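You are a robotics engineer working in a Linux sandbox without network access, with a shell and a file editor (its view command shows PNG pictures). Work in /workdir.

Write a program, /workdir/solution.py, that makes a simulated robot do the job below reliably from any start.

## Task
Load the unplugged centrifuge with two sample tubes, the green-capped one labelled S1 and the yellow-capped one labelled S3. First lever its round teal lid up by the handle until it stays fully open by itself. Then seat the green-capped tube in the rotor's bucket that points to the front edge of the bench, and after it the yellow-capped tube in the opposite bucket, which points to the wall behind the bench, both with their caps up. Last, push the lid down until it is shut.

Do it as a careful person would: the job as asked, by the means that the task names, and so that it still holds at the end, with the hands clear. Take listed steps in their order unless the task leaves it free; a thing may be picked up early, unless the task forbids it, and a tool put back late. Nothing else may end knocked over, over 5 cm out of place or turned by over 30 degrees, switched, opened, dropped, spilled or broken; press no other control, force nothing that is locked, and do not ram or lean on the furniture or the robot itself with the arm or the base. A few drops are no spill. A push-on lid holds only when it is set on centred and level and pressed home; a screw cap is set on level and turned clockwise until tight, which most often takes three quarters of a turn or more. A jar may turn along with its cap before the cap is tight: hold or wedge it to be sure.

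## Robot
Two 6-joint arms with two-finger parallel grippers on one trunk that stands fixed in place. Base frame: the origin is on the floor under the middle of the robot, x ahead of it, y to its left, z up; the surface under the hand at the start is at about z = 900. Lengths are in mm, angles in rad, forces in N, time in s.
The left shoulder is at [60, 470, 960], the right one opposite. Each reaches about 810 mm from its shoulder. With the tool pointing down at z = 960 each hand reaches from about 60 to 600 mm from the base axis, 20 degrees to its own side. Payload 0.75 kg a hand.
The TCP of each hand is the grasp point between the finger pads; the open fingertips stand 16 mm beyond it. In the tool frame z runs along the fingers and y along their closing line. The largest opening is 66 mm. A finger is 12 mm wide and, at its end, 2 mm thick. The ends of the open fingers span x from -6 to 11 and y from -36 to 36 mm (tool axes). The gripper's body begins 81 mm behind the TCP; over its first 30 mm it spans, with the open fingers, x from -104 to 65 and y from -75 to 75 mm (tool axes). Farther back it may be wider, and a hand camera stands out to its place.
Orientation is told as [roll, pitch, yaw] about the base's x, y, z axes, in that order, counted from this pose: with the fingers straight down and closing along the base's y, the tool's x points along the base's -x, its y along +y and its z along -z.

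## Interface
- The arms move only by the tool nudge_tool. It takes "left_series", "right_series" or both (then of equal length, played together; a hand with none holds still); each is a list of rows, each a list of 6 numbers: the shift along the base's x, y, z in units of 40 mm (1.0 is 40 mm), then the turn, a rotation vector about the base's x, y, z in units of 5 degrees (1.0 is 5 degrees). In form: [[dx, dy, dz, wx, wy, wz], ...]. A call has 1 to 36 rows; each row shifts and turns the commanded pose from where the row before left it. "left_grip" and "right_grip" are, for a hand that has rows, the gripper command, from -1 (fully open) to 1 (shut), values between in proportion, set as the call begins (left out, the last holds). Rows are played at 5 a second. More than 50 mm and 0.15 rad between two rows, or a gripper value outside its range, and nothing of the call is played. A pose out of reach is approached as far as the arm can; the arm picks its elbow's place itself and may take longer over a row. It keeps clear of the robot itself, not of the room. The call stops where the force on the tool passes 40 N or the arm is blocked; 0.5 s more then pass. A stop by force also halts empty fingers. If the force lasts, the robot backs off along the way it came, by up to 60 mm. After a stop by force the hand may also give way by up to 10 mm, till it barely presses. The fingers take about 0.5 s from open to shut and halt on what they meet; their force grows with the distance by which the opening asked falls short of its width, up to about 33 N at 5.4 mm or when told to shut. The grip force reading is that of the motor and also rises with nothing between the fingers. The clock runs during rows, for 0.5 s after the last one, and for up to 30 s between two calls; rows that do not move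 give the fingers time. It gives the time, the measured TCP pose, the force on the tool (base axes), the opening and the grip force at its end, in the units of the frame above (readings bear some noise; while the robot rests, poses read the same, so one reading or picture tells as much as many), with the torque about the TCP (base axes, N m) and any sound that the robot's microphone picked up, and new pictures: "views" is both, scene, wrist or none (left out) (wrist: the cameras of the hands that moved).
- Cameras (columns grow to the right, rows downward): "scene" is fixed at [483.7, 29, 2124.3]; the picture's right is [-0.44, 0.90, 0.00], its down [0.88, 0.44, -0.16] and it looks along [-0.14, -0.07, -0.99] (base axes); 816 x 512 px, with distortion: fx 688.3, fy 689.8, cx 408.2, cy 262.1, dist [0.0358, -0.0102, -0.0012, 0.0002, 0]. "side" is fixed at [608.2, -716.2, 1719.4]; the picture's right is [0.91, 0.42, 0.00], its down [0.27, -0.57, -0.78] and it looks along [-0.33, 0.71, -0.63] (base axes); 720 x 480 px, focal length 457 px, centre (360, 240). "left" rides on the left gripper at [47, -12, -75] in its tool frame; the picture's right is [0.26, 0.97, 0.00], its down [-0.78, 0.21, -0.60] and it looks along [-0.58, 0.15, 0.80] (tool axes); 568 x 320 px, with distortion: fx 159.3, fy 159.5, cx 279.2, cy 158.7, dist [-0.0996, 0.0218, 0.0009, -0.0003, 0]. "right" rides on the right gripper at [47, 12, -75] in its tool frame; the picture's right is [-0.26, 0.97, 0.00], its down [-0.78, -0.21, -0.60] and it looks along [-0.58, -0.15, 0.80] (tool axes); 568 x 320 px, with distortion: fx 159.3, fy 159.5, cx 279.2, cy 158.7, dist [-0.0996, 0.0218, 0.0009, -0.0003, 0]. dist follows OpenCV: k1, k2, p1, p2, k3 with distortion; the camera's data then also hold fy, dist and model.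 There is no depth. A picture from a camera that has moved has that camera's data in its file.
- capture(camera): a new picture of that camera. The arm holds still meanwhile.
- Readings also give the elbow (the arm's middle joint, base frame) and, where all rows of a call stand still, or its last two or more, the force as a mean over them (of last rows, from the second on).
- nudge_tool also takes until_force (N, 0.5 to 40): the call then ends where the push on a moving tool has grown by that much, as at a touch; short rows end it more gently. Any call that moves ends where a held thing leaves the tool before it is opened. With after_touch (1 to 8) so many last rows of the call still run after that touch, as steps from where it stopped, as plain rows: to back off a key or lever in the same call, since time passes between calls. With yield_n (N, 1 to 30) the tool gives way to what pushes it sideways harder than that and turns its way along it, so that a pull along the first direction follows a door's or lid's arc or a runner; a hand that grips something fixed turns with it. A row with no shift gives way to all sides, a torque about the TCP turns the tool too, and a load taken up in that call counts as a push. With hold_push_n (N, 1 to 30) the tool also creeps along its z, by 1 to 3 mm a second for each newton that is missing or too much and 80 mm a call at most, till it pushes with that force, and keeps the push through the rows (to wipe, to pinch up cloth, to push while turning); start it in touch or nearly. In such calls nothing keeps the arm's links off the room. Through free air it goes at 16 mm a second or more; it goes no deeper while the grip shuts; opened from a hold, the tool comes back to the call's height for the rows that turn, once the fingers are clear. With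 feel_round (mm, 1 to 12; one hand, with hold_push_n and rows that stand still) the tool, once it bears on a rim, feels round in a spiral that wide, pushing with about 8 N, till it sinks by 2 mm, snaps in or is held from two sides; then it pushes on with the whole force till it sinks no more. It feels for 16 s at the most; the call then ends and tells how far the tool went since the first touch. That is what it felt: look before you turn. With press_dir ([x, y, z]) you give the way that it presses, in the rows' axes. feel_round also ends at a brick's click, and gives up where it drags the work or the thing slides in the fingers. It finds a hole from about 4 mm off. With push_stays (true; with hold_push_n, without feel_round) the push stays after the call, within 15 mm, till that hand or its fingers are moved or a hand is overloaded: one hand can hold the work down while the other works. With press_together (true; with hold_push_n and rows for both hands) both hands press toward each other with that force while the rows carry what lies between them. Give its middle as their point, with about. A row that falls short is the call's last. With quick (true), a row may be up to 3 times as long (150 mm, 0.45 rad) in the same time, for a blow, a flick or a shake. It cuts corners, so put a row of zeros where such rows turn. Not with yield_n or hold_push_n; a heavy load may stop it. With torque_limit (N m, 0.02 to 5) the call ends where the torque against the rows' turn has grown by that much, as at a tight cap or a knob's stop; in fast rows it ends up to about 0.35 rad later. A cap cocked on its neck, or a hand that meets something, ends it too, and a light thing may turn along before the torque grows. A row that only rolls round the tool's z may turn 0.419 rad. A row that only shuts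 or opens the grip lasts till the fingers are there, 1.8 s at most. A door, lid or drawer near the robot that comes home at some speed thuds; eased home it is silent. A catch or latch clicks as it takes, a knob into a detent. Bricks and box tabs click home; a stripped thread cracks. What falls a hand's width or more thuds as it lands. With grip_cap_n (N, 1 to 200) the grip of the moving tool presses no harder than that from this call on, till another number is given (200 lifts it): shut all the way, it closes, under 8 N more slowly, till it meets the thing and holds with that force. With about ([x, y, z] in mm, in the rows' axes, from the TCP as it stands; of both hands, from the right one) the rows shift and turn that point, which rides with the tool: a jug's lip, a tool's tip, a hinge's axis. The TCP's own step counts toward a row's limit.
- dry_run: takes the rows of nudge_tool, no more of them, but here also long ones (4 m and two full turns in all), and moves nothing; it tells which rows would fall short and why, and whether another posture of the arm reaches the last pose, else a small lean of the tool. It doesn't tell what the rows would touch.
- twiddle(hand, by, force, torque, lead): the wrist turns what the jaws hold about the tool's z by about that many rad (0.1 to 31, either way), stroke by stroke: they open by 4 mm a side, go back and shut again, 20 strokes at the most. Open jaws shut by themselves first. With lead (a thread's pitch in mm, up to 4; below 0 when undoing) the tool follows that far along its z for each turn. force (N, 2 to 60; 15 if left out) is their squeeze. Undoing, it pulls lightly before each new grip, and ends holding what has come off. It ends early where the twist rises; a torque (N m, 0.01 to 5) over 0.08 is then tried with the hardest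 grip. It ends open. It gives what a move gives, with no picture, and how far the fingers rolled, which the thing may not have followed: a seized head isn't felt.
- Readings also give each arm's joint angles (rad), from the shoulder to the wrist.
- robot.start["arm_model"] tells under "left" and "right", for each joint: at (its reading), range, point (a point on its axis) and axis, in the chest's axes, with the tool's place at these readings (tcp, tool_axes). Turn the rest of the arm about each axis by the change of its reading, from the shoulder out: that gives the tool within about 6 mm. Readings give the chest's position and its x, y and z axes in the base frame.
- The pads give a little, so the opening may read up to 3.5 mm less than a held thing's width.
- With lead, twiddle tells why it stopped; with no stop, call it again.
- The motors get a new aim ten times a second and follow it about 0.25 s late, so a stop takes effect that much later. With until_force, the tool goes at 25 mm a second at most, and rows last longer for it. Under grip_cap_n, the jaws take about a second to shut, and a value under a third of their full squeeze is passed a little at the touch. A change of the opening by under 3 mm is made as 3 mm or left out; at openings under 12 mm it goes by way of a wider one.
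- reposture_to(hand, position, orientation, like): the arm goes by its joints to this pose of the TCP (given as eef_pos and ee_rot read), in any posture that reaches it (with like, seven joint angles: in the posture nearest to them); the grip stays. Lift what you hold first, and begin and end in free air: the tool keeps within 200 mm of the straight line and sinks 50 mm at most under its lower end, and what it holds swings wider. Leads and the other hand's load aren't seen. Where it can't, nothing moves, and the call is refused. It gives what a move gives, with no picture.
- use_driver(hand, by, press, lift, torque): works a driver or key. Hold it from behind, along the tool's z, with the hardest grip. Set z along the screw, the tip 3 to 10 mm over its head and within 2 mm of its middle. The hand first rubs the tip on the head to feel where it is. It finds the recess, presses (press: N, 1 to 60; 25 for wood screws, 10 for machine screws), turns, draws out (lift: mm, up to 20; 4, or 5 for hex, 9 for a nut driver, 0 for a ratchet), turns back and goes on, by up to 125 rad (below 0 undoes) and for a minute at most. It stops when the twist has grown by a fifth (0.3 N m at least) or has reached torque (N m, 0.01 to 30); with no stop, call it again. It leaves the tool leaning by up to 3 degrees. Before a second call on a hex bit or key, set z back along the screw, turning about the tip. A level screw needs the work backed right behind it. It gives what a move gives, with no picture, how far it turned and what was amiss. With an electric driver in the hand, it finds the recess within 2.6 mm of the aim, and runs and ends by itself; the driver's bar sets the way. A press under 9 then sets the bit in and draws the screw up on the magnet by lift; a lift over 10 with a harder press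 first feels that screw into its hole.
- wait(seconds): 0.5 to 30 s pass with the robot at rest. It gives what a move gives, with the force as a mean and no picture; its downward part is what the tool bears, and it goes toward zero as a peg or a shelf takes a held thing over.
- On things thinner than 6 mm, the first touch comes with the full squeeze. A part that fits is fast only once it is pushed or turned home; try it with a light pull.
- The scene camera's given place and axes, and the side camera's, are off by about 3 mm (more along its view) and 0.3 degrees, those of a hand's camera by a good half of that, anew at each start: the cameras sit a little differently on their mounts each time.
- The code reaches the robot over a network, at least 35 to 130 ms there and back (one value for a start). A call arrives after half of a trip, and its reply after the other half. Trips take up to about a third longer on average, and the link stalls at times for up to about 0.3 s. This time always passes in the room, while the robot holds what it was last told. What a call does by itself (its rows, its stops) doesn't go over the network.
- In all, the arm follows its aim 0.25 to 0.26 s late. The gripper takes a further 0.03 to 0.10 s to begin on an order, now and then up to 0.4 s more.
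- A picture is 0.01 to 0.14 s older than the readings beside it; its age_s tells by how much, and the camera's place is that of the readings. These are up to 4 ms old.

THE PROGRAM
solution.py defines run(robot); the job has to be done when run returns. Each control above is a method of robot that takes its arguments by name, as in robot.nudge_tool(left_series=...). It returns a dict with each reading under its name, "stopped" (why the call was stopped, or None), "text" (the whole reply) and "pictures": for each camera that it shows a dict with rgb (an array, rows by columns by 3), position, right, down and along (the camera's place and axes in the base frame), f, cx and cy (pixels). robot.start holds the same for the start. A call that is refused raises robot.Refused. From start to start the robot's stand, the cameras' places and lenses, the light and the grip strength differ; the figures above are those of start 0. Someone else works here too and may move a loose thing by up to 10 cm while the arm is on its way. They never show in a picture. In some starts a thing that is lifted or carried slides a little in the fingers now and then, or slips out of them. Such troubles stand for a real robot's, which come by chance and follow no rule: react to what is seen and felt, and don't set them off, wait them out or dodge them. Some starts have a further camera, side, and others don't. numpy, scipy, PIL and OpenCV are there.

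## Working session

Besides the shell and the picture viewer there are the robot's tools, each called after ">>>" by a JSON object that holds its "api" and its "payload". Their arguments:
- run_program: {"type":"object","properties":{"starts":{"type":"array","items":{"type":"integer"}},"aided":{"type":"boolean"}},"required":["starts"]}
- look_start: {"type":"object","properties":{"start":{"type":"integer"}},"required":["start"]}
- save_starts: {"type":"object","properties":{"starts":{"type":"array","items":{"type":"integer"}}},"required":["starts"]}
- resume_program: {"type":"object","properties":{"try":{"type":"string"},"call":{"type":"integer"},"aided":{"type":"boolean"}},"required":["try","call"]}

Start 0 reads:
time: 0.0
left_eef_pos: [300.2, 470.5, 1158.1]
left_ee_rot: [0.001, 0.007, 0.001]
left_wrist_force: [-0.9, 0.0, -0.5]
left_wrist_torque: [-0.03, -0.03, -0.01]
left_finger_gap: 66.0
left_grip_force: 0.0
left_joint angles: [-0.002, -0.337, 0.0, 1.585, -0.002, 1.901, 0.0]
left_elbow: [17.0, 470.0, 1263.0]
right_eef_pos: [300.6, -470.3, 1158.4]
right_ee_rot: [-0.002, 0.007, 0.0]
right_wrist_force: [-0.1, 0.7, 0.1]
right_wrist_torque: [-0.01, 0.02, 0.0]
right_finger_gap: 66.0
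right_grip_force: 0.1
right_joint angles: [0.0, -0.335, 0.0, 1.583, -0.002, 1.901, -0.002]
right_elbow: [17.2, -470.0, 1263.1]
chest position: [0.2, 0.0, 960.1]
chest axes: [[1.0, 0.0, 0.0], [0.0, 1.0, 0.0], [0.0, 0.0, 1.0]]
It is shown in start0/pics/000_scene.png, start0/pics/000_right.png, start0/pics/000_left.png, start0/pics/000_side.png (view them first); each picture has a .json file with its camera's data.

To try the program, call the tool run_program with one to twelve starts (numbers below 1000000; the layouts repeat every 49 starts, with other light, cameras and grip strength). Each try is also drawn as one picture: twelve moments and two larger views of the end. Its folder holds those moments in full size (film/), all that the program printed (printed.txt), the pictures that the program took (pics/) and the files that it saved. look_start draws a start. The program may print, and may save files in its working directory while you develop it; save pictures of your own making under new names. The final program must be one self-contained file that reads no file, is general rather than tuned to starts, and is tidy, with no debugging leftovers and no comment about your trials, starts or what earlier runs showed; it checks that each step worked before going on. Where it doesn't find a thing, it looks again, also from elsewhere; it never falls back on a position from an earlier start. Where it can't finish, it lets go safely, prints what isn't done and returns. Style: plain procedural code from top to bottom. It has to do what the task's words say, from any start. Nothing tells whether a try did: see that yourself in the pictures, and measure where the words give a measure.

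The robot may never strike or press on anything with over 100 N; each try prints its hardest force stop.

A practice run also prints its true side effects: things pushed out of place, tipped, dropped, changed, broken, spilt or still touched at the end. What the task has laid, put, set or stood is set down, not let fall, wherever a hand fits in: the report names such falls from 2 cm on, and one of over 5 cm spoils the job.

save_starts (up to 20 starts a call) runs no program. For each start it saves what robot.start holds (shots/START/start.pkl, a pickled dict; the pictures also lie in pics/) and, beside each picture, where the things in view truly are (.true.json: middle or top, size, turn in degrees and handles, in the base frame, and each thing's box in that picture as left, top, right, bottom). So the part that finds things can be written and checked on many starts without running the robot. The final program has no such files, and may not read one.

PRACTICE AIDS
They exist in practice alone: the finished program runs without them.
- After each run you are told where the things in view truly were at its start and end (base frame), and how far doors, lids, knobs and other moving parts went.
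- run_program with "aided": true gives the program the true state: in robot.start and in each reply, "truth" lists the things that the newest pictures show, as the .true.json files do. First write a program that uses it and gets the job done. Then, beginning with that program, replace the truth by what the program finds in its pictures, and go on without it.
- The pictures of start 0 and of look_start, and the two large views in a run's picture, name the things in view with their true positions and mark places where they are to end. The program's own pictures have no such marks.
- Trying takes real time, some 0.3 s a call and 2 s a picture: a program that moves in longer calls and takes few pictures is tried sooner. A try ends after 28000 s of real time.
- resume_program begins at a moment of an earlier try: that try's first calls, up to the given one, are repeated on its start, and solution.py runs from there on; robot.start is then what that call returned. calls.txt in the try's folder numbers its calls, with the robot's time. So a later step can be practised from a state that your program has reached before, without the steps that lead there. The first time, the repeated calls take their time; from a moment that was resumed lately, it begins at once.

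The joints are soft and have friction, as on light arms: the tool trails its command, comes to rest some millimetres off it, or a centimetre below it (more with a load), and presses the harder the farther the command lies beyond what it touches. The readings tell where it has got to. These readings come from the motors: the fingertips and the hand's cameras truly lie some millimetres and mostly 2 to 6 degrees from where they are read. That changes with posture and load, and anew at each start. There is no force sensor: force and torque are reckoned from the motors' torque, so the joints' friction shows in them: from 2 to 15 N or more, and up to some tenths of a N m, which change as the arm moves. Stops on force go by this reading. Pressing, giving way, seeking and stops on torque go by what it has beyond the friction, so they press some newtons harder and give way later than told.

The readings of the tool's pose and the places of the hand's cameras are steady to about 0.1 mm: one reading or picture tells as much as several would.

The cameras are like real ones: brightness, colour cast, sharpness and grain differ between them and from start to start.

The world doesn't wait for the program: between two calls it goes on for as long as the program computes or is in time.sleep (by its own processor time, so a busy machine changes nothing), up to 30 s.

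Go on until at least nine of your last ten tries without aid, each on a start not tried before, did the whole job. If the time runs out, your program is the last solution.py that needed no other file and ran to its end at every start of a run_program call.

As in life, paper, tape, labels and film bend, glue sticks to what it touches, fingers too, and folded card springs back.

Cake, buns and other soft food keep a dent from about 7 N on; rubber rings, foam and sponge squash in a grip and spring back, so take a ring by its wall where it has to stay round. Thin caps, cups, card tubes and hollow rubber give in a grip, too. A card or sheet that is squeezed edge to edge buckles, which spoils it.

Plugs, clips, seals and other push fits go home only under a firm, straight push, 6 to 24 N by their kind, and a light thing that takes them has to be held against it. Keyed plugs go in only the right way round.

```bash
cd /workdir; ls -laR . | head -50; cat start0/pics/*.json; nproc; free -g; python3 -c "import cv2, scipy, numpy; print(cv2.__version__, scipy.__version__, numpy.__version__)"; pip list 2>/dev/null
```

```text
.:
total 16
drwxr-xr-x  4 agent agent 4096 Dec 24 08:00 .
drwxr-xr-x 22 root  root  4096 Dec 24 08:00 ..
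drwxr-xr-x  2 agent agent 4096 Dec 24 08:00 pics
drwxr-xr-x  3 agent agent 4096 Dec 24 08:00 start0

./pics:
total 8
drwxr-xr-x 2 agent agent 4096 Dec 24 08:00 .
drwxr-xr-x 4 agent agent 4096 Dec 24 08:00 ..

./start0:
total 12
drwxr-xr-x 3 agent agent 4096 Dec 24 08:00 .
drwxr-xr-x 4 agent agent 4096 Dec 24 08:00 ..
drwxr-xr-x 2 agent agent 4096 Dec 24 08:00 pics

./start0/pics:
total 1576
drwxr-xr-x 2 agent agent   4096 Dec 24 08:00 .
drwxr-xr-x 3 agent agent   4096 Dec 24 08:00 ..
-rw-r--r-- 1 agent agent    275 Jan  1  1970 000_left.json
-rw-r--r-- 1 agent agent 229666 Jan  1  1970 000_left.png
-rw-r--r-- 1 agent agent    278 Jan  1  1970 000_right.json
-rw-r--r-- 1 agent agent 260822 Jan  1  1970 000_right.png
-rw-r--r-- 1 agent agent    273 Jan  1  1970 000_scene.json
-rw-r--r-- 1 agent agent 607175 Jan  1  1970 000_scene.png
-rw-r--r-- 1 agent agent    196 Jan  1  1970 000_side.json
-rw-r--r-- 1 agent agent 481806 Jan  1  1970 000_side.png
{"position": [253.5, 457.4, 1233.6], "right": [-0.2579, 0.9661, 0.0013], "down": [0.7792, 0.2072, 0.5915], "along": [0.5712, 0.1536, -0.8063], "f": 159.3, "cx": 279.2, "cy": 158.7, "fy": 159.5, "dist": [-0.0996, 0.0218, 0.0009, -0.0003, 0], "model": "radial", "age_s": 0.032}{"position": [253.7, -458.0, 1233.1], "right": [0.2565, 0.9666, -0.0047], "down": [0.7792, -0.2041, 0.5926], "along": [0.5719, -0.1556, -0.8055], "f": 159.3, "cx": 279.2, "cy": 158.7, "fy": 159.5, "dist": [-0.0996, 0.0218, 0.0009, -0.0003, 0], "model": "radial", "age_s": 0.043}{"position": [483.7, 29.0, 2124.3], "right": [-0.4436, 0.8962, 0.0], "down": [0.8845, 0.4378, -0.1609], "along": [-0.1442, -0.0714, -0.987], "f": 688.3, "cx": 408.2, "cy": 262.1, "fy": 689.8, "dist": [0.0358, -0.0102, -0.0012, 0.0002, 0], "model": "radial", "age_s": 0.029}{"position": [608.2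, -716.2, 1719.4], "right": [0.9063, 0.4227, 0.0], "down": [0.2655, -0.5693, -0.7781], "along": [-0.3289, 0.7052, -0.6282], "f": 456.7, "cx": 360.0, "cy": 240.0, "age_s": 0.036}2
               total        used        free      shared  buff/cache   available
Mem:               3           0           3           0           0           3
Swap:              0           0           0
4.12.0 1.16.1 2.3.5
```

View /workdir/start0/pics/000_scene.png

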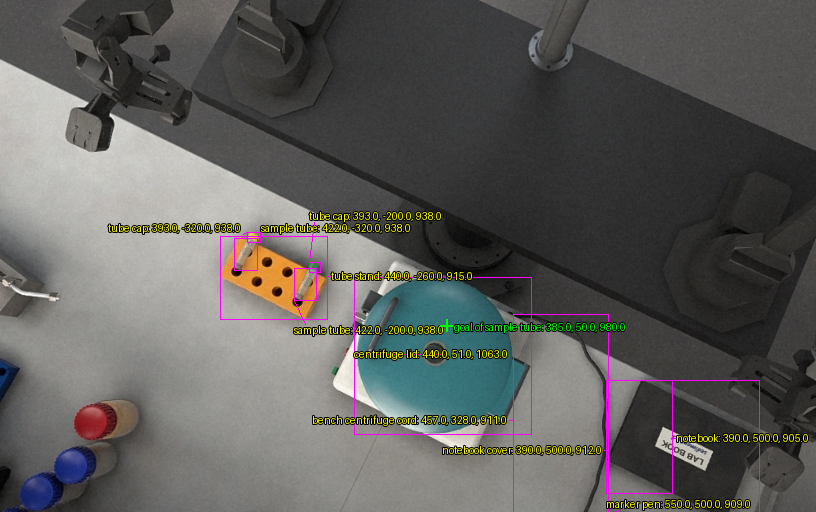

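View /workdir/start0/pics/000_side.png

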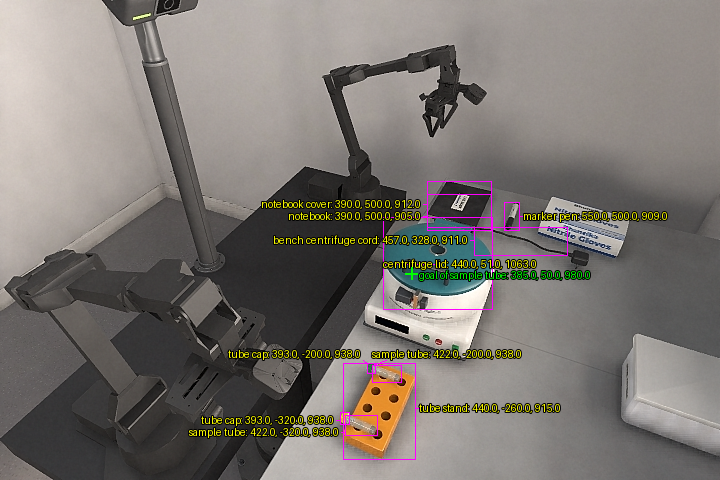

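View /workdir/start0/pics/000_left.png

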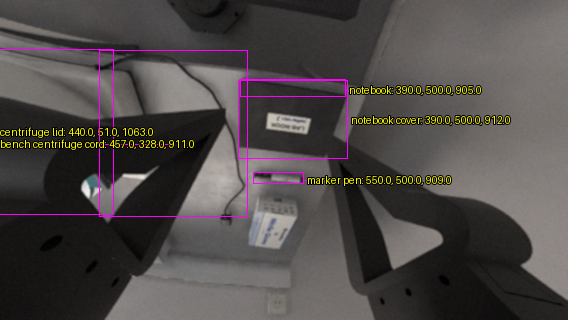

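View /workdir/start0/pics/000_right.png

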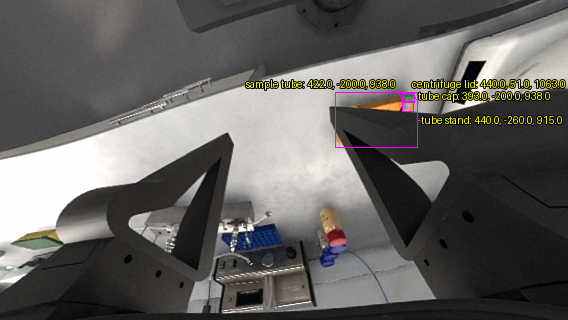

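>>> {"api": "save_starts", "payload": {"starts": [0,1,2,3,4,5,6,7,8,9,10,11,12,13,14,15,16,17,18,19]}}

```text
shots/0: start.pkl, pics/000_scene.true.json, pics/000_right.true.json, pics/000_left.true.json, pics/000_side.true.json
shots/1: start.pkl, pics/000_scene.true.json, pics/000_right.true.json, pics/000_left.true.json, pics/000_side.true.json
shots/2: start.pkl, pics/000_scene.true.json, pics/000_right.true.json, pics/000_left.true.json, pics/000_side.true.json
shots/3: start.pkl, pics/000_scene.true.json, pics/000_right.true.json, pics/000_left.true.json, pics/000_side.true.json
shots/4: start.pkl, pics/000_scene.true.json, pics/000_right.true.json, pics/000_left.true.json, pics/000_side.true.json
shots/5: start.pkl, pics/000_scene.true.json, pics/000_right.true.json, pics/000_left.true.json, pics/000_side.true.json
shots/6: start.pkl, pics/000_scene.true.json, pics/000_right.true.json, pics/000_left.true.json, pics/000_side.true.json
shots/7: start.pkl, pics/000_scene.true.json, pics/000_right.true.json, pics/000_left.true.json, pics/000_side.true.json
shots/8: start.pkl, pics/000_scene.true.json, pics/000_right.true.json, pics/000_left.true.json, pics/000_side.true.json
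shots/9: start.pkl, pics/000_scene.true.json, pics/000_right.true.json, pics/000_left.true.json, pics/000_side.true.json
shots/10: start.pkl, pics/000_scene.true.json, pics/000_right.true.json, pics/000_left.true.json, pics/000_side.true.json
shots/11: start.pkl, pics/000_scene.true.json, pics/000_right.true.json, pics/000_left.true.json, pics/000_side.true.json
shots/12: start.pkl, pics/000_scene.true.json, pics/000_right.true.json, pics/000_left.true.json, pics/000_side.true.json
shots/13: start.pkl, pics/000_scene.true.json, pics/000_right.true.json, pics/000_left.true.json, pics/000_side.true.json
shots/14: start.pkl, pics/000_scene.true.json, pics/000_right.true.json, pics/000_left.true.json, pics/000_side.true.json
shots/15: start.pkl, pics/000_scene.true.json, pics/000_right.true.json, pics/000_left.true.json, pics/000_side.true.json
shots/16: start.pkl, pics/000_scene.true.json, pics/000_right.true.json, pics/000_left.true.json, pics/000_side.true.json
shots/17: start.pkl, pics/000_scene.true.json, pics/000_right.true.json, pics/000_left.true.json, pics/000_side.true.json
shots/18: start.pkl, pics/000_scene.true.json, pics/000_right.true.json, pics/000_left.true.json, pics/000_side.true.json
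shots/19: start.pkl, pics/000_scene.true.json, pics/000_right.true.json, pics/000_left.true.json, pics/000_side.true.json
```

>>> {"api": "save_starts", "payload": {"starts": [20,21,22,23,24,25,26,27,28,29,30,31,32,33,34,35,36,37,38,39]}}

```text
shots/20: start.pkl, pics/000_scene.true.json, pics/000_right.true.json, pics/000_left.true.json, pics/000_side.true.json
shots/21: start.pkl, pics/000_scene.true.json, pics/000_right.true.json, pics/000_left.true.json, pics/000_side.true.json
shots/22: start.pkl, pics/000_scene.true.json, pics/000_right.true.json, pics/000_left.true.json, pics/000_side.true.json
shots/23: start.pkl, pics/000_scene.true.json, pics/000_right.true.json, pics/000_left.true.json, pics/000_side.true.json
shots/24: start.pkl, pics/000_scene.true.json, pics/000_right.true.json, pics/000_left.true.json, pics/000_side.true.json
shots/25: start.pkl, pics/000_scene.true.json, pics/000_right.true.json, pics/000_left.true.json, pics/000_side.true.json
shots/26: start.pkl, pics/000_scene.true.json, pics/000_right.true.json, pics/000_left.true.json, pics/000_side.true.json
shots/27: start.pkl, pics/000_scene.true.json, pics/000_right.true.json, pics/000_left.true.json, pics/000_side.true.json
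shots/28: start.pkl, pics/000_scene.true.json, pics/000_right.true.json, pics/000_left.true.json, pics/000_side.true.json
shots/29: start.pkl, pics/000_scene.true.json, pics/000_right.true.json, pics/000_left.true.json, pics/000_side.true.json
shots/30: start.pkl, pics/000_scene.true.json, pics/000_right.true.json, pics/000_left.true.json, pics/000_side.true.json
shots/31: start.pkl, pics/000_scene.true.json, pics/000_right.true.json, pics/000_left.true.json, pics/000_side.true.json
shots/32: start.pkl, pics/000_scene.true.json, pics/000_right.true.json, pics/000_left.true.json, pics/000_side.true.json
shots/33: start.pkl, pics/000_scene.true.json, pics/000_right.true.json, pics/000_left.true.json, pics/000_side.true.json
shots/34: start.pkl, pics/000_scene.true.json, pics/000_right.true.json, pics/000_left.true.json, pics/000_side.true.json
shots/35: start.pkl, pics/000_scene.true.json, pics/000_right.true.json, pics/000_left.true.json, pics/000_side.true.json
shots/36: start.pkl, pics/000_scene.true.json, pics/000_right.true.json, pics/000_left.true.json, pics/000_side.true.json
shots/37: start.pkl, pics/000_scene.true.json, pics/000_right.true.json, pics/000_left.true.json, pics/000_side.true.json
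shots/38: start.pkl, pics/000_scene.true.json, pics/000_right.true.json, pics/000_left.true.json, pics/000_side.true.json
shots/39: start.pkl, pics/000_scene.true.json, pics/000_right.true.json, pics/000_left.true.json, pics/000_side.true.json
```

```bash
cd /workdir; ls shots/0/pics shots/1/pics; python3 -m json.tool shots/0/pics/000_scene.true.json | tr -d ' \n'; echo; python3 -c "
import pickle
s=pickle.load(open('shots/0/start.pkl','rb'))
for k,v in s.items():
    if k=='pictures':
        for c,p in v.items(): print(c,{a:(b if a!='rgb' else b.shape) for a,b in p.items()})
    else: print(k,':',v)
"
```

```text
shots/0/pics:
000_left.json
000_left.png
000_left.true.json
000_right.json
000_right.png
000_right.true.json
000_scene.json
000_scene.png
000_scene.true.json
000_side.json
000_side.png
000_side.true.json

shots/1/pics:
000_left.json
000_left.png
000_left.true.json
000_right.json
000_right.png
000_right.true.json
000_scene.json
000_scene.png
000_scene.true.json
000_side.json
000_side.png
000_side.true.json
{"time_s":0.0,"things":[{"name":"centrifugelid","centre":[440.0,51.0,1063.0],"handles":[[440.0,-38.0,1101.0]],"moves":"turns","axis":[-1.0,0.0,0.0],"pivot":[440.0,184.0,1057.0],"now":-0.0,"shut_open":[0.0,100.0],"box":[354,277,531,434]},{"name":"sampletube","centre":[422.0,-200.0,938.0],"size":[16.0,16.0,65.0],"yaw":-90.0,"tilt":90,"foot_top_z":[930.0,946.0],"box":[294,268,316,300]},{"name":"leftcentrifugebucket","top":[385.0,50.0,980.0],"size":[18.0,18.0],"yaw":0.0},{"name":"sampletube","centre":[422.0,-320.0,938.0],"size":[16.0,16.0,65.0],"yaw":-90.0,"tilt":90,"foot_top_z":[930.0,946.0],"box":[234,238,257,270]},{"name":"notebookcover","centre":[390.0,500.0,912.0],"moves":"turns","axis":[0.0,1.0,0.0],"pivot":[465.0,500.0,913.0],"now":-0.0,"shut_open":[0.0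,175.0],"box":[608,380,759,520]},{"name":"notebook","centre":[390.0,500.0,905.0],"size":[210.0,150.0,11.0],"yaw":-90.0,"tilt":0,"foot_top_z":[900.0,911.0],"box":[606,380,672,493]},{"name":"tubecap","centre":[393.0,-320.0,938.0],"size":[19.0,19.0,10.0],"yaw":-90.0,"tilt":90,"foot_top_z":[928.0,948.0],"box":[247,232,260,242]},{"name":"benchcentrifugecord","centre":[457.0,328.0,911.0],"corners":[[720.0,350.0,933.0],[605.0,406.0,903.0],[292.0,259.0,903.0],[319.0,140.0,930.0]],"top_z":934.0,"box":[513,314,608,525]},{"name":"tubestand","centre":[440.0,-260.0,915.0],"size":[170.0,80.0,30.0],"yaw":-90.0,"tilt":0,"foot_top_z":[900.0,930.0],"box":[220,236,327,319]},{"name":"markerpen","centre":[550.0,500.0,909.0],"size":[135.0,20.0,18.0],"yaw":-90.0,"tilt":0,"foot_top_z":[900.0,918.0],"box":[606,514,633,525]},{"name":"tubecap","centre":[393.0,-200.0,938.0],"size":[19.0,19.0,10.0],"yaw":-90.0,"tilt":90,"foot_top_z":[928.0,948.0],"box":[309,262,320,272]}]}
stopped : None
text : time: 0.0
left_eef_pos: [300.2, 470.5, 1158.1]
left_ee_rot: [0.001, 0.007, 0.001]
left_wrist_force: [-0.9, 0.0, -0.5]
left_wrist_torque: [-0.03, -0.03, -0.01]
left_finger_gap: 66.0
left_grip_force: 0.0
left_joint angles: [-0.002, -0.337, 0.0, 1.585, -0.002, 1.901, 0.0]
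left_elbow: [17.0, 470.0, 1263.0]
right_eef_pos: [300.6, -470.3, 1158.4]
right_ee_rot: [-0.002, 0.007, 0.0]
right_wrist_force: [-0.1, 0.7, 0.1]
right_wrist_torque: [-0.01, 0.02, 0.0]
right_finger_gap: 66.0
right_grip_force: 0.1
right_joint angles: [0.0, -0.335, 0.0, 1.583, -0.002, 1.901, -0.002]
right_elbow: [17.2, -470.0, 1263.1]
chest position: [0.2, 0.0, 960.1]
chest axes: [[1.0, 0.0, 0.0], [0.0, 1.0, 0.0], [0.0, 0.0, 1.0]]
time : 0.0
left_eef_pos : [300.2, 470.5, 1158.1]
left_ee_rot : [0.001, 0.007, 0.001]
left_wrist_force : [-0.9, 0.0, -0.5]
left_wrist_torque : [-0.03, -0.03, -0.01]
left_finger_gap : 66.0
left_grip_force : 0.0
left_joint angles : [-0.002, -0.337, 0.0, 1.585, -0.002, 1.901, 0.0]
left_elbow : [17.0, 470.0, 1263.0]
right_eef_pos : [300.6, -470.3, 1158.4]
right_ee_rot : [-0.002, 0.007, 0.0]
right_wrist_force : [-0.1, 0.7, 0.1]
right_wrist_torque : [-0.01, 0.02, 0.0]
right_finger_gap : 66.0
right_grip_force : 0.1
right_joint angles : [0.0, -0.335, 0.0, 1.583, -0.002, 1.901, -0.002]
right_elbow : [17.2, -470.0, 1263.1]
chest position : [0.2, 0.0, 960.1]
chest axes : [[1.0, 0.0, 0.0], [0.0, 1.0, 0.0], [0.0, 0.0, 1.0]]
scene {'position': array([ 483.7,   29. , 2124.3]), 'right': array([-0.4436,  0.8962,  0.    ]), 'down': array([ 0.8845,  0.4378, -0.1609]), 'along': array([-0.1442, -0.0714, -0.987 ]), 'f': 688.3, 'cx': 408.2, 'cy': 262.1, 'fy': 689.8, 'dist': array([ 0.0358, -0.0102, -0.0012,  0.0002,  0.    ]), 'model': 'radial', 'age_s': 0.029, 'rgb': (512, 816, 3)}
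right {'position': array([ 253.7, -458. , 1233.1]), 'right': array([ 0.2565,  0.9666, -0.0047]), 'down': array([ 0.7792, -0.2041,  0.5926]), 'along': array([ 0.5719, -0.1556, -0.8055]), 'f': 159.3, 'cx': 279.2, 'cy': 158.7, 'fy': 159.5, 'dist': array([-0.0996,  0.0218,  0.0009, -0.0003,  0.    ]), 'model': 'radial', 'age_s': 0.043, 'rgb': (320, 568, 3)}
left {'position': array([ 253.5,  457.4, 1233.6]), 'right': array([-0.2579,  0.9661,  0.0013]), 'down': array([0.7792, 0.2072, 0.5915]), 'along': array([ 0.5712,  0.1536, -0.8063]), 'f': 159.3, 'cx': 279.2, 'cy': 158.7, 'fy': 159.5, 'dist': array([-0.0996,  0.0218,  0.0009, -0.0003,  0.    ]), 'model': 'radial', 'age_s': 0.032, 'rgb': (320, 568, 3)}
side {'position': array([ 608.2, -716.2, 1719.4]), 'right': array([0.9063, 0.4227, 0.    ]), 'down': array([ 0.2655, -0.5693, -0.7781]), 'along': array([-0.3289,  0.7052, -0.6282]), 'f': 456.7, 'cx': 360.0, 'cy': 240.0, 'age_s': 0.036, 'rgb': (480, 720, 3)}
arm_model : {'left': {'at': [-0.00105, -0.33667, 0.0, 1.58511, -0.0014, 1.90066, 0.00035], 'range': [[-3.05433, 3.05433], [-1.81514, 1.22173], [0.0, 0.0], [0.03491, 3.10669], [-3.05433, 3.05433], [-1.8326, 2.19911], [-3.05433, 3.05433]], 'point': [[60.0, 470.0, -48.0], [60.0, 470.0, 0.0], [60.0, 470.0, 0.0], [17.1, 470.0, 302.8], [206.8, 470.1, 366.2], [301.6, 470.2, 397.9], [300.9, 470.4, 293.1]], 'axis': [[0.0, 0.0, -1.0], [-0.001, 1.0, 0.0], [0.0, 0.0, 0.0], [-0.001, 1.0, 0.0], [-0.9485, -0.0009, -0.3168], [-0.0014, 1.0, 0.0013], [0.0076, -0.0013, 1.0]], 'slides': [False, False, False, False, False, False, False], 'tcp': [300.2, 470.5, 198.1], 'tool_axes': [[-1.0, -0.0025, 0.0068], [-0.0025, 1.0, 0.0014], [-0.0068, 0.0013, -1.0]]}, 'right': {'at': [0.00035, -0.33545, 0.0, 1.58371, -0.00157, 1.90031, -0.00105], 'range': [[-3.05433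, 3.05433], [-1.81514, 1.22173], [0.0, 0.0], [0.03491, 3.10669], [-3.05433, 3.05433], [-1.8326, 2.19911], [-3.05433, 3.05433]], 'point': [[60.0, -470.0, -48.1], [60.0, -470.0, 0.0], [60.0, -470.0, 0.0], [17.5, -470.0, 302.9], [207.2, -470.0, 366.3], [302.0, -469.9, 398.0], [301.3, -470.1, 293.3]], 'axis': [[0.0, 0.0, 1.0], [-0.0003, 1.0, 0.0], [0.0, 0.0, 0.0], [-0.0003, 1.0, 0.0], [0.9484, 0.0003, 0.317], [0.0002, 1.0, -0.0015], [-0.007, -0.0015, -1.0]], 'slides': [False, False, False, False, False, False, False], 'tcp': [300.7, -470.2, 198.3], 'tool_axes': [[-1.0, 0.0001, 0.0062], [0.0001, 1.0, -0.0015], [-0.0062, -0.0015, -1.0]]}}
```

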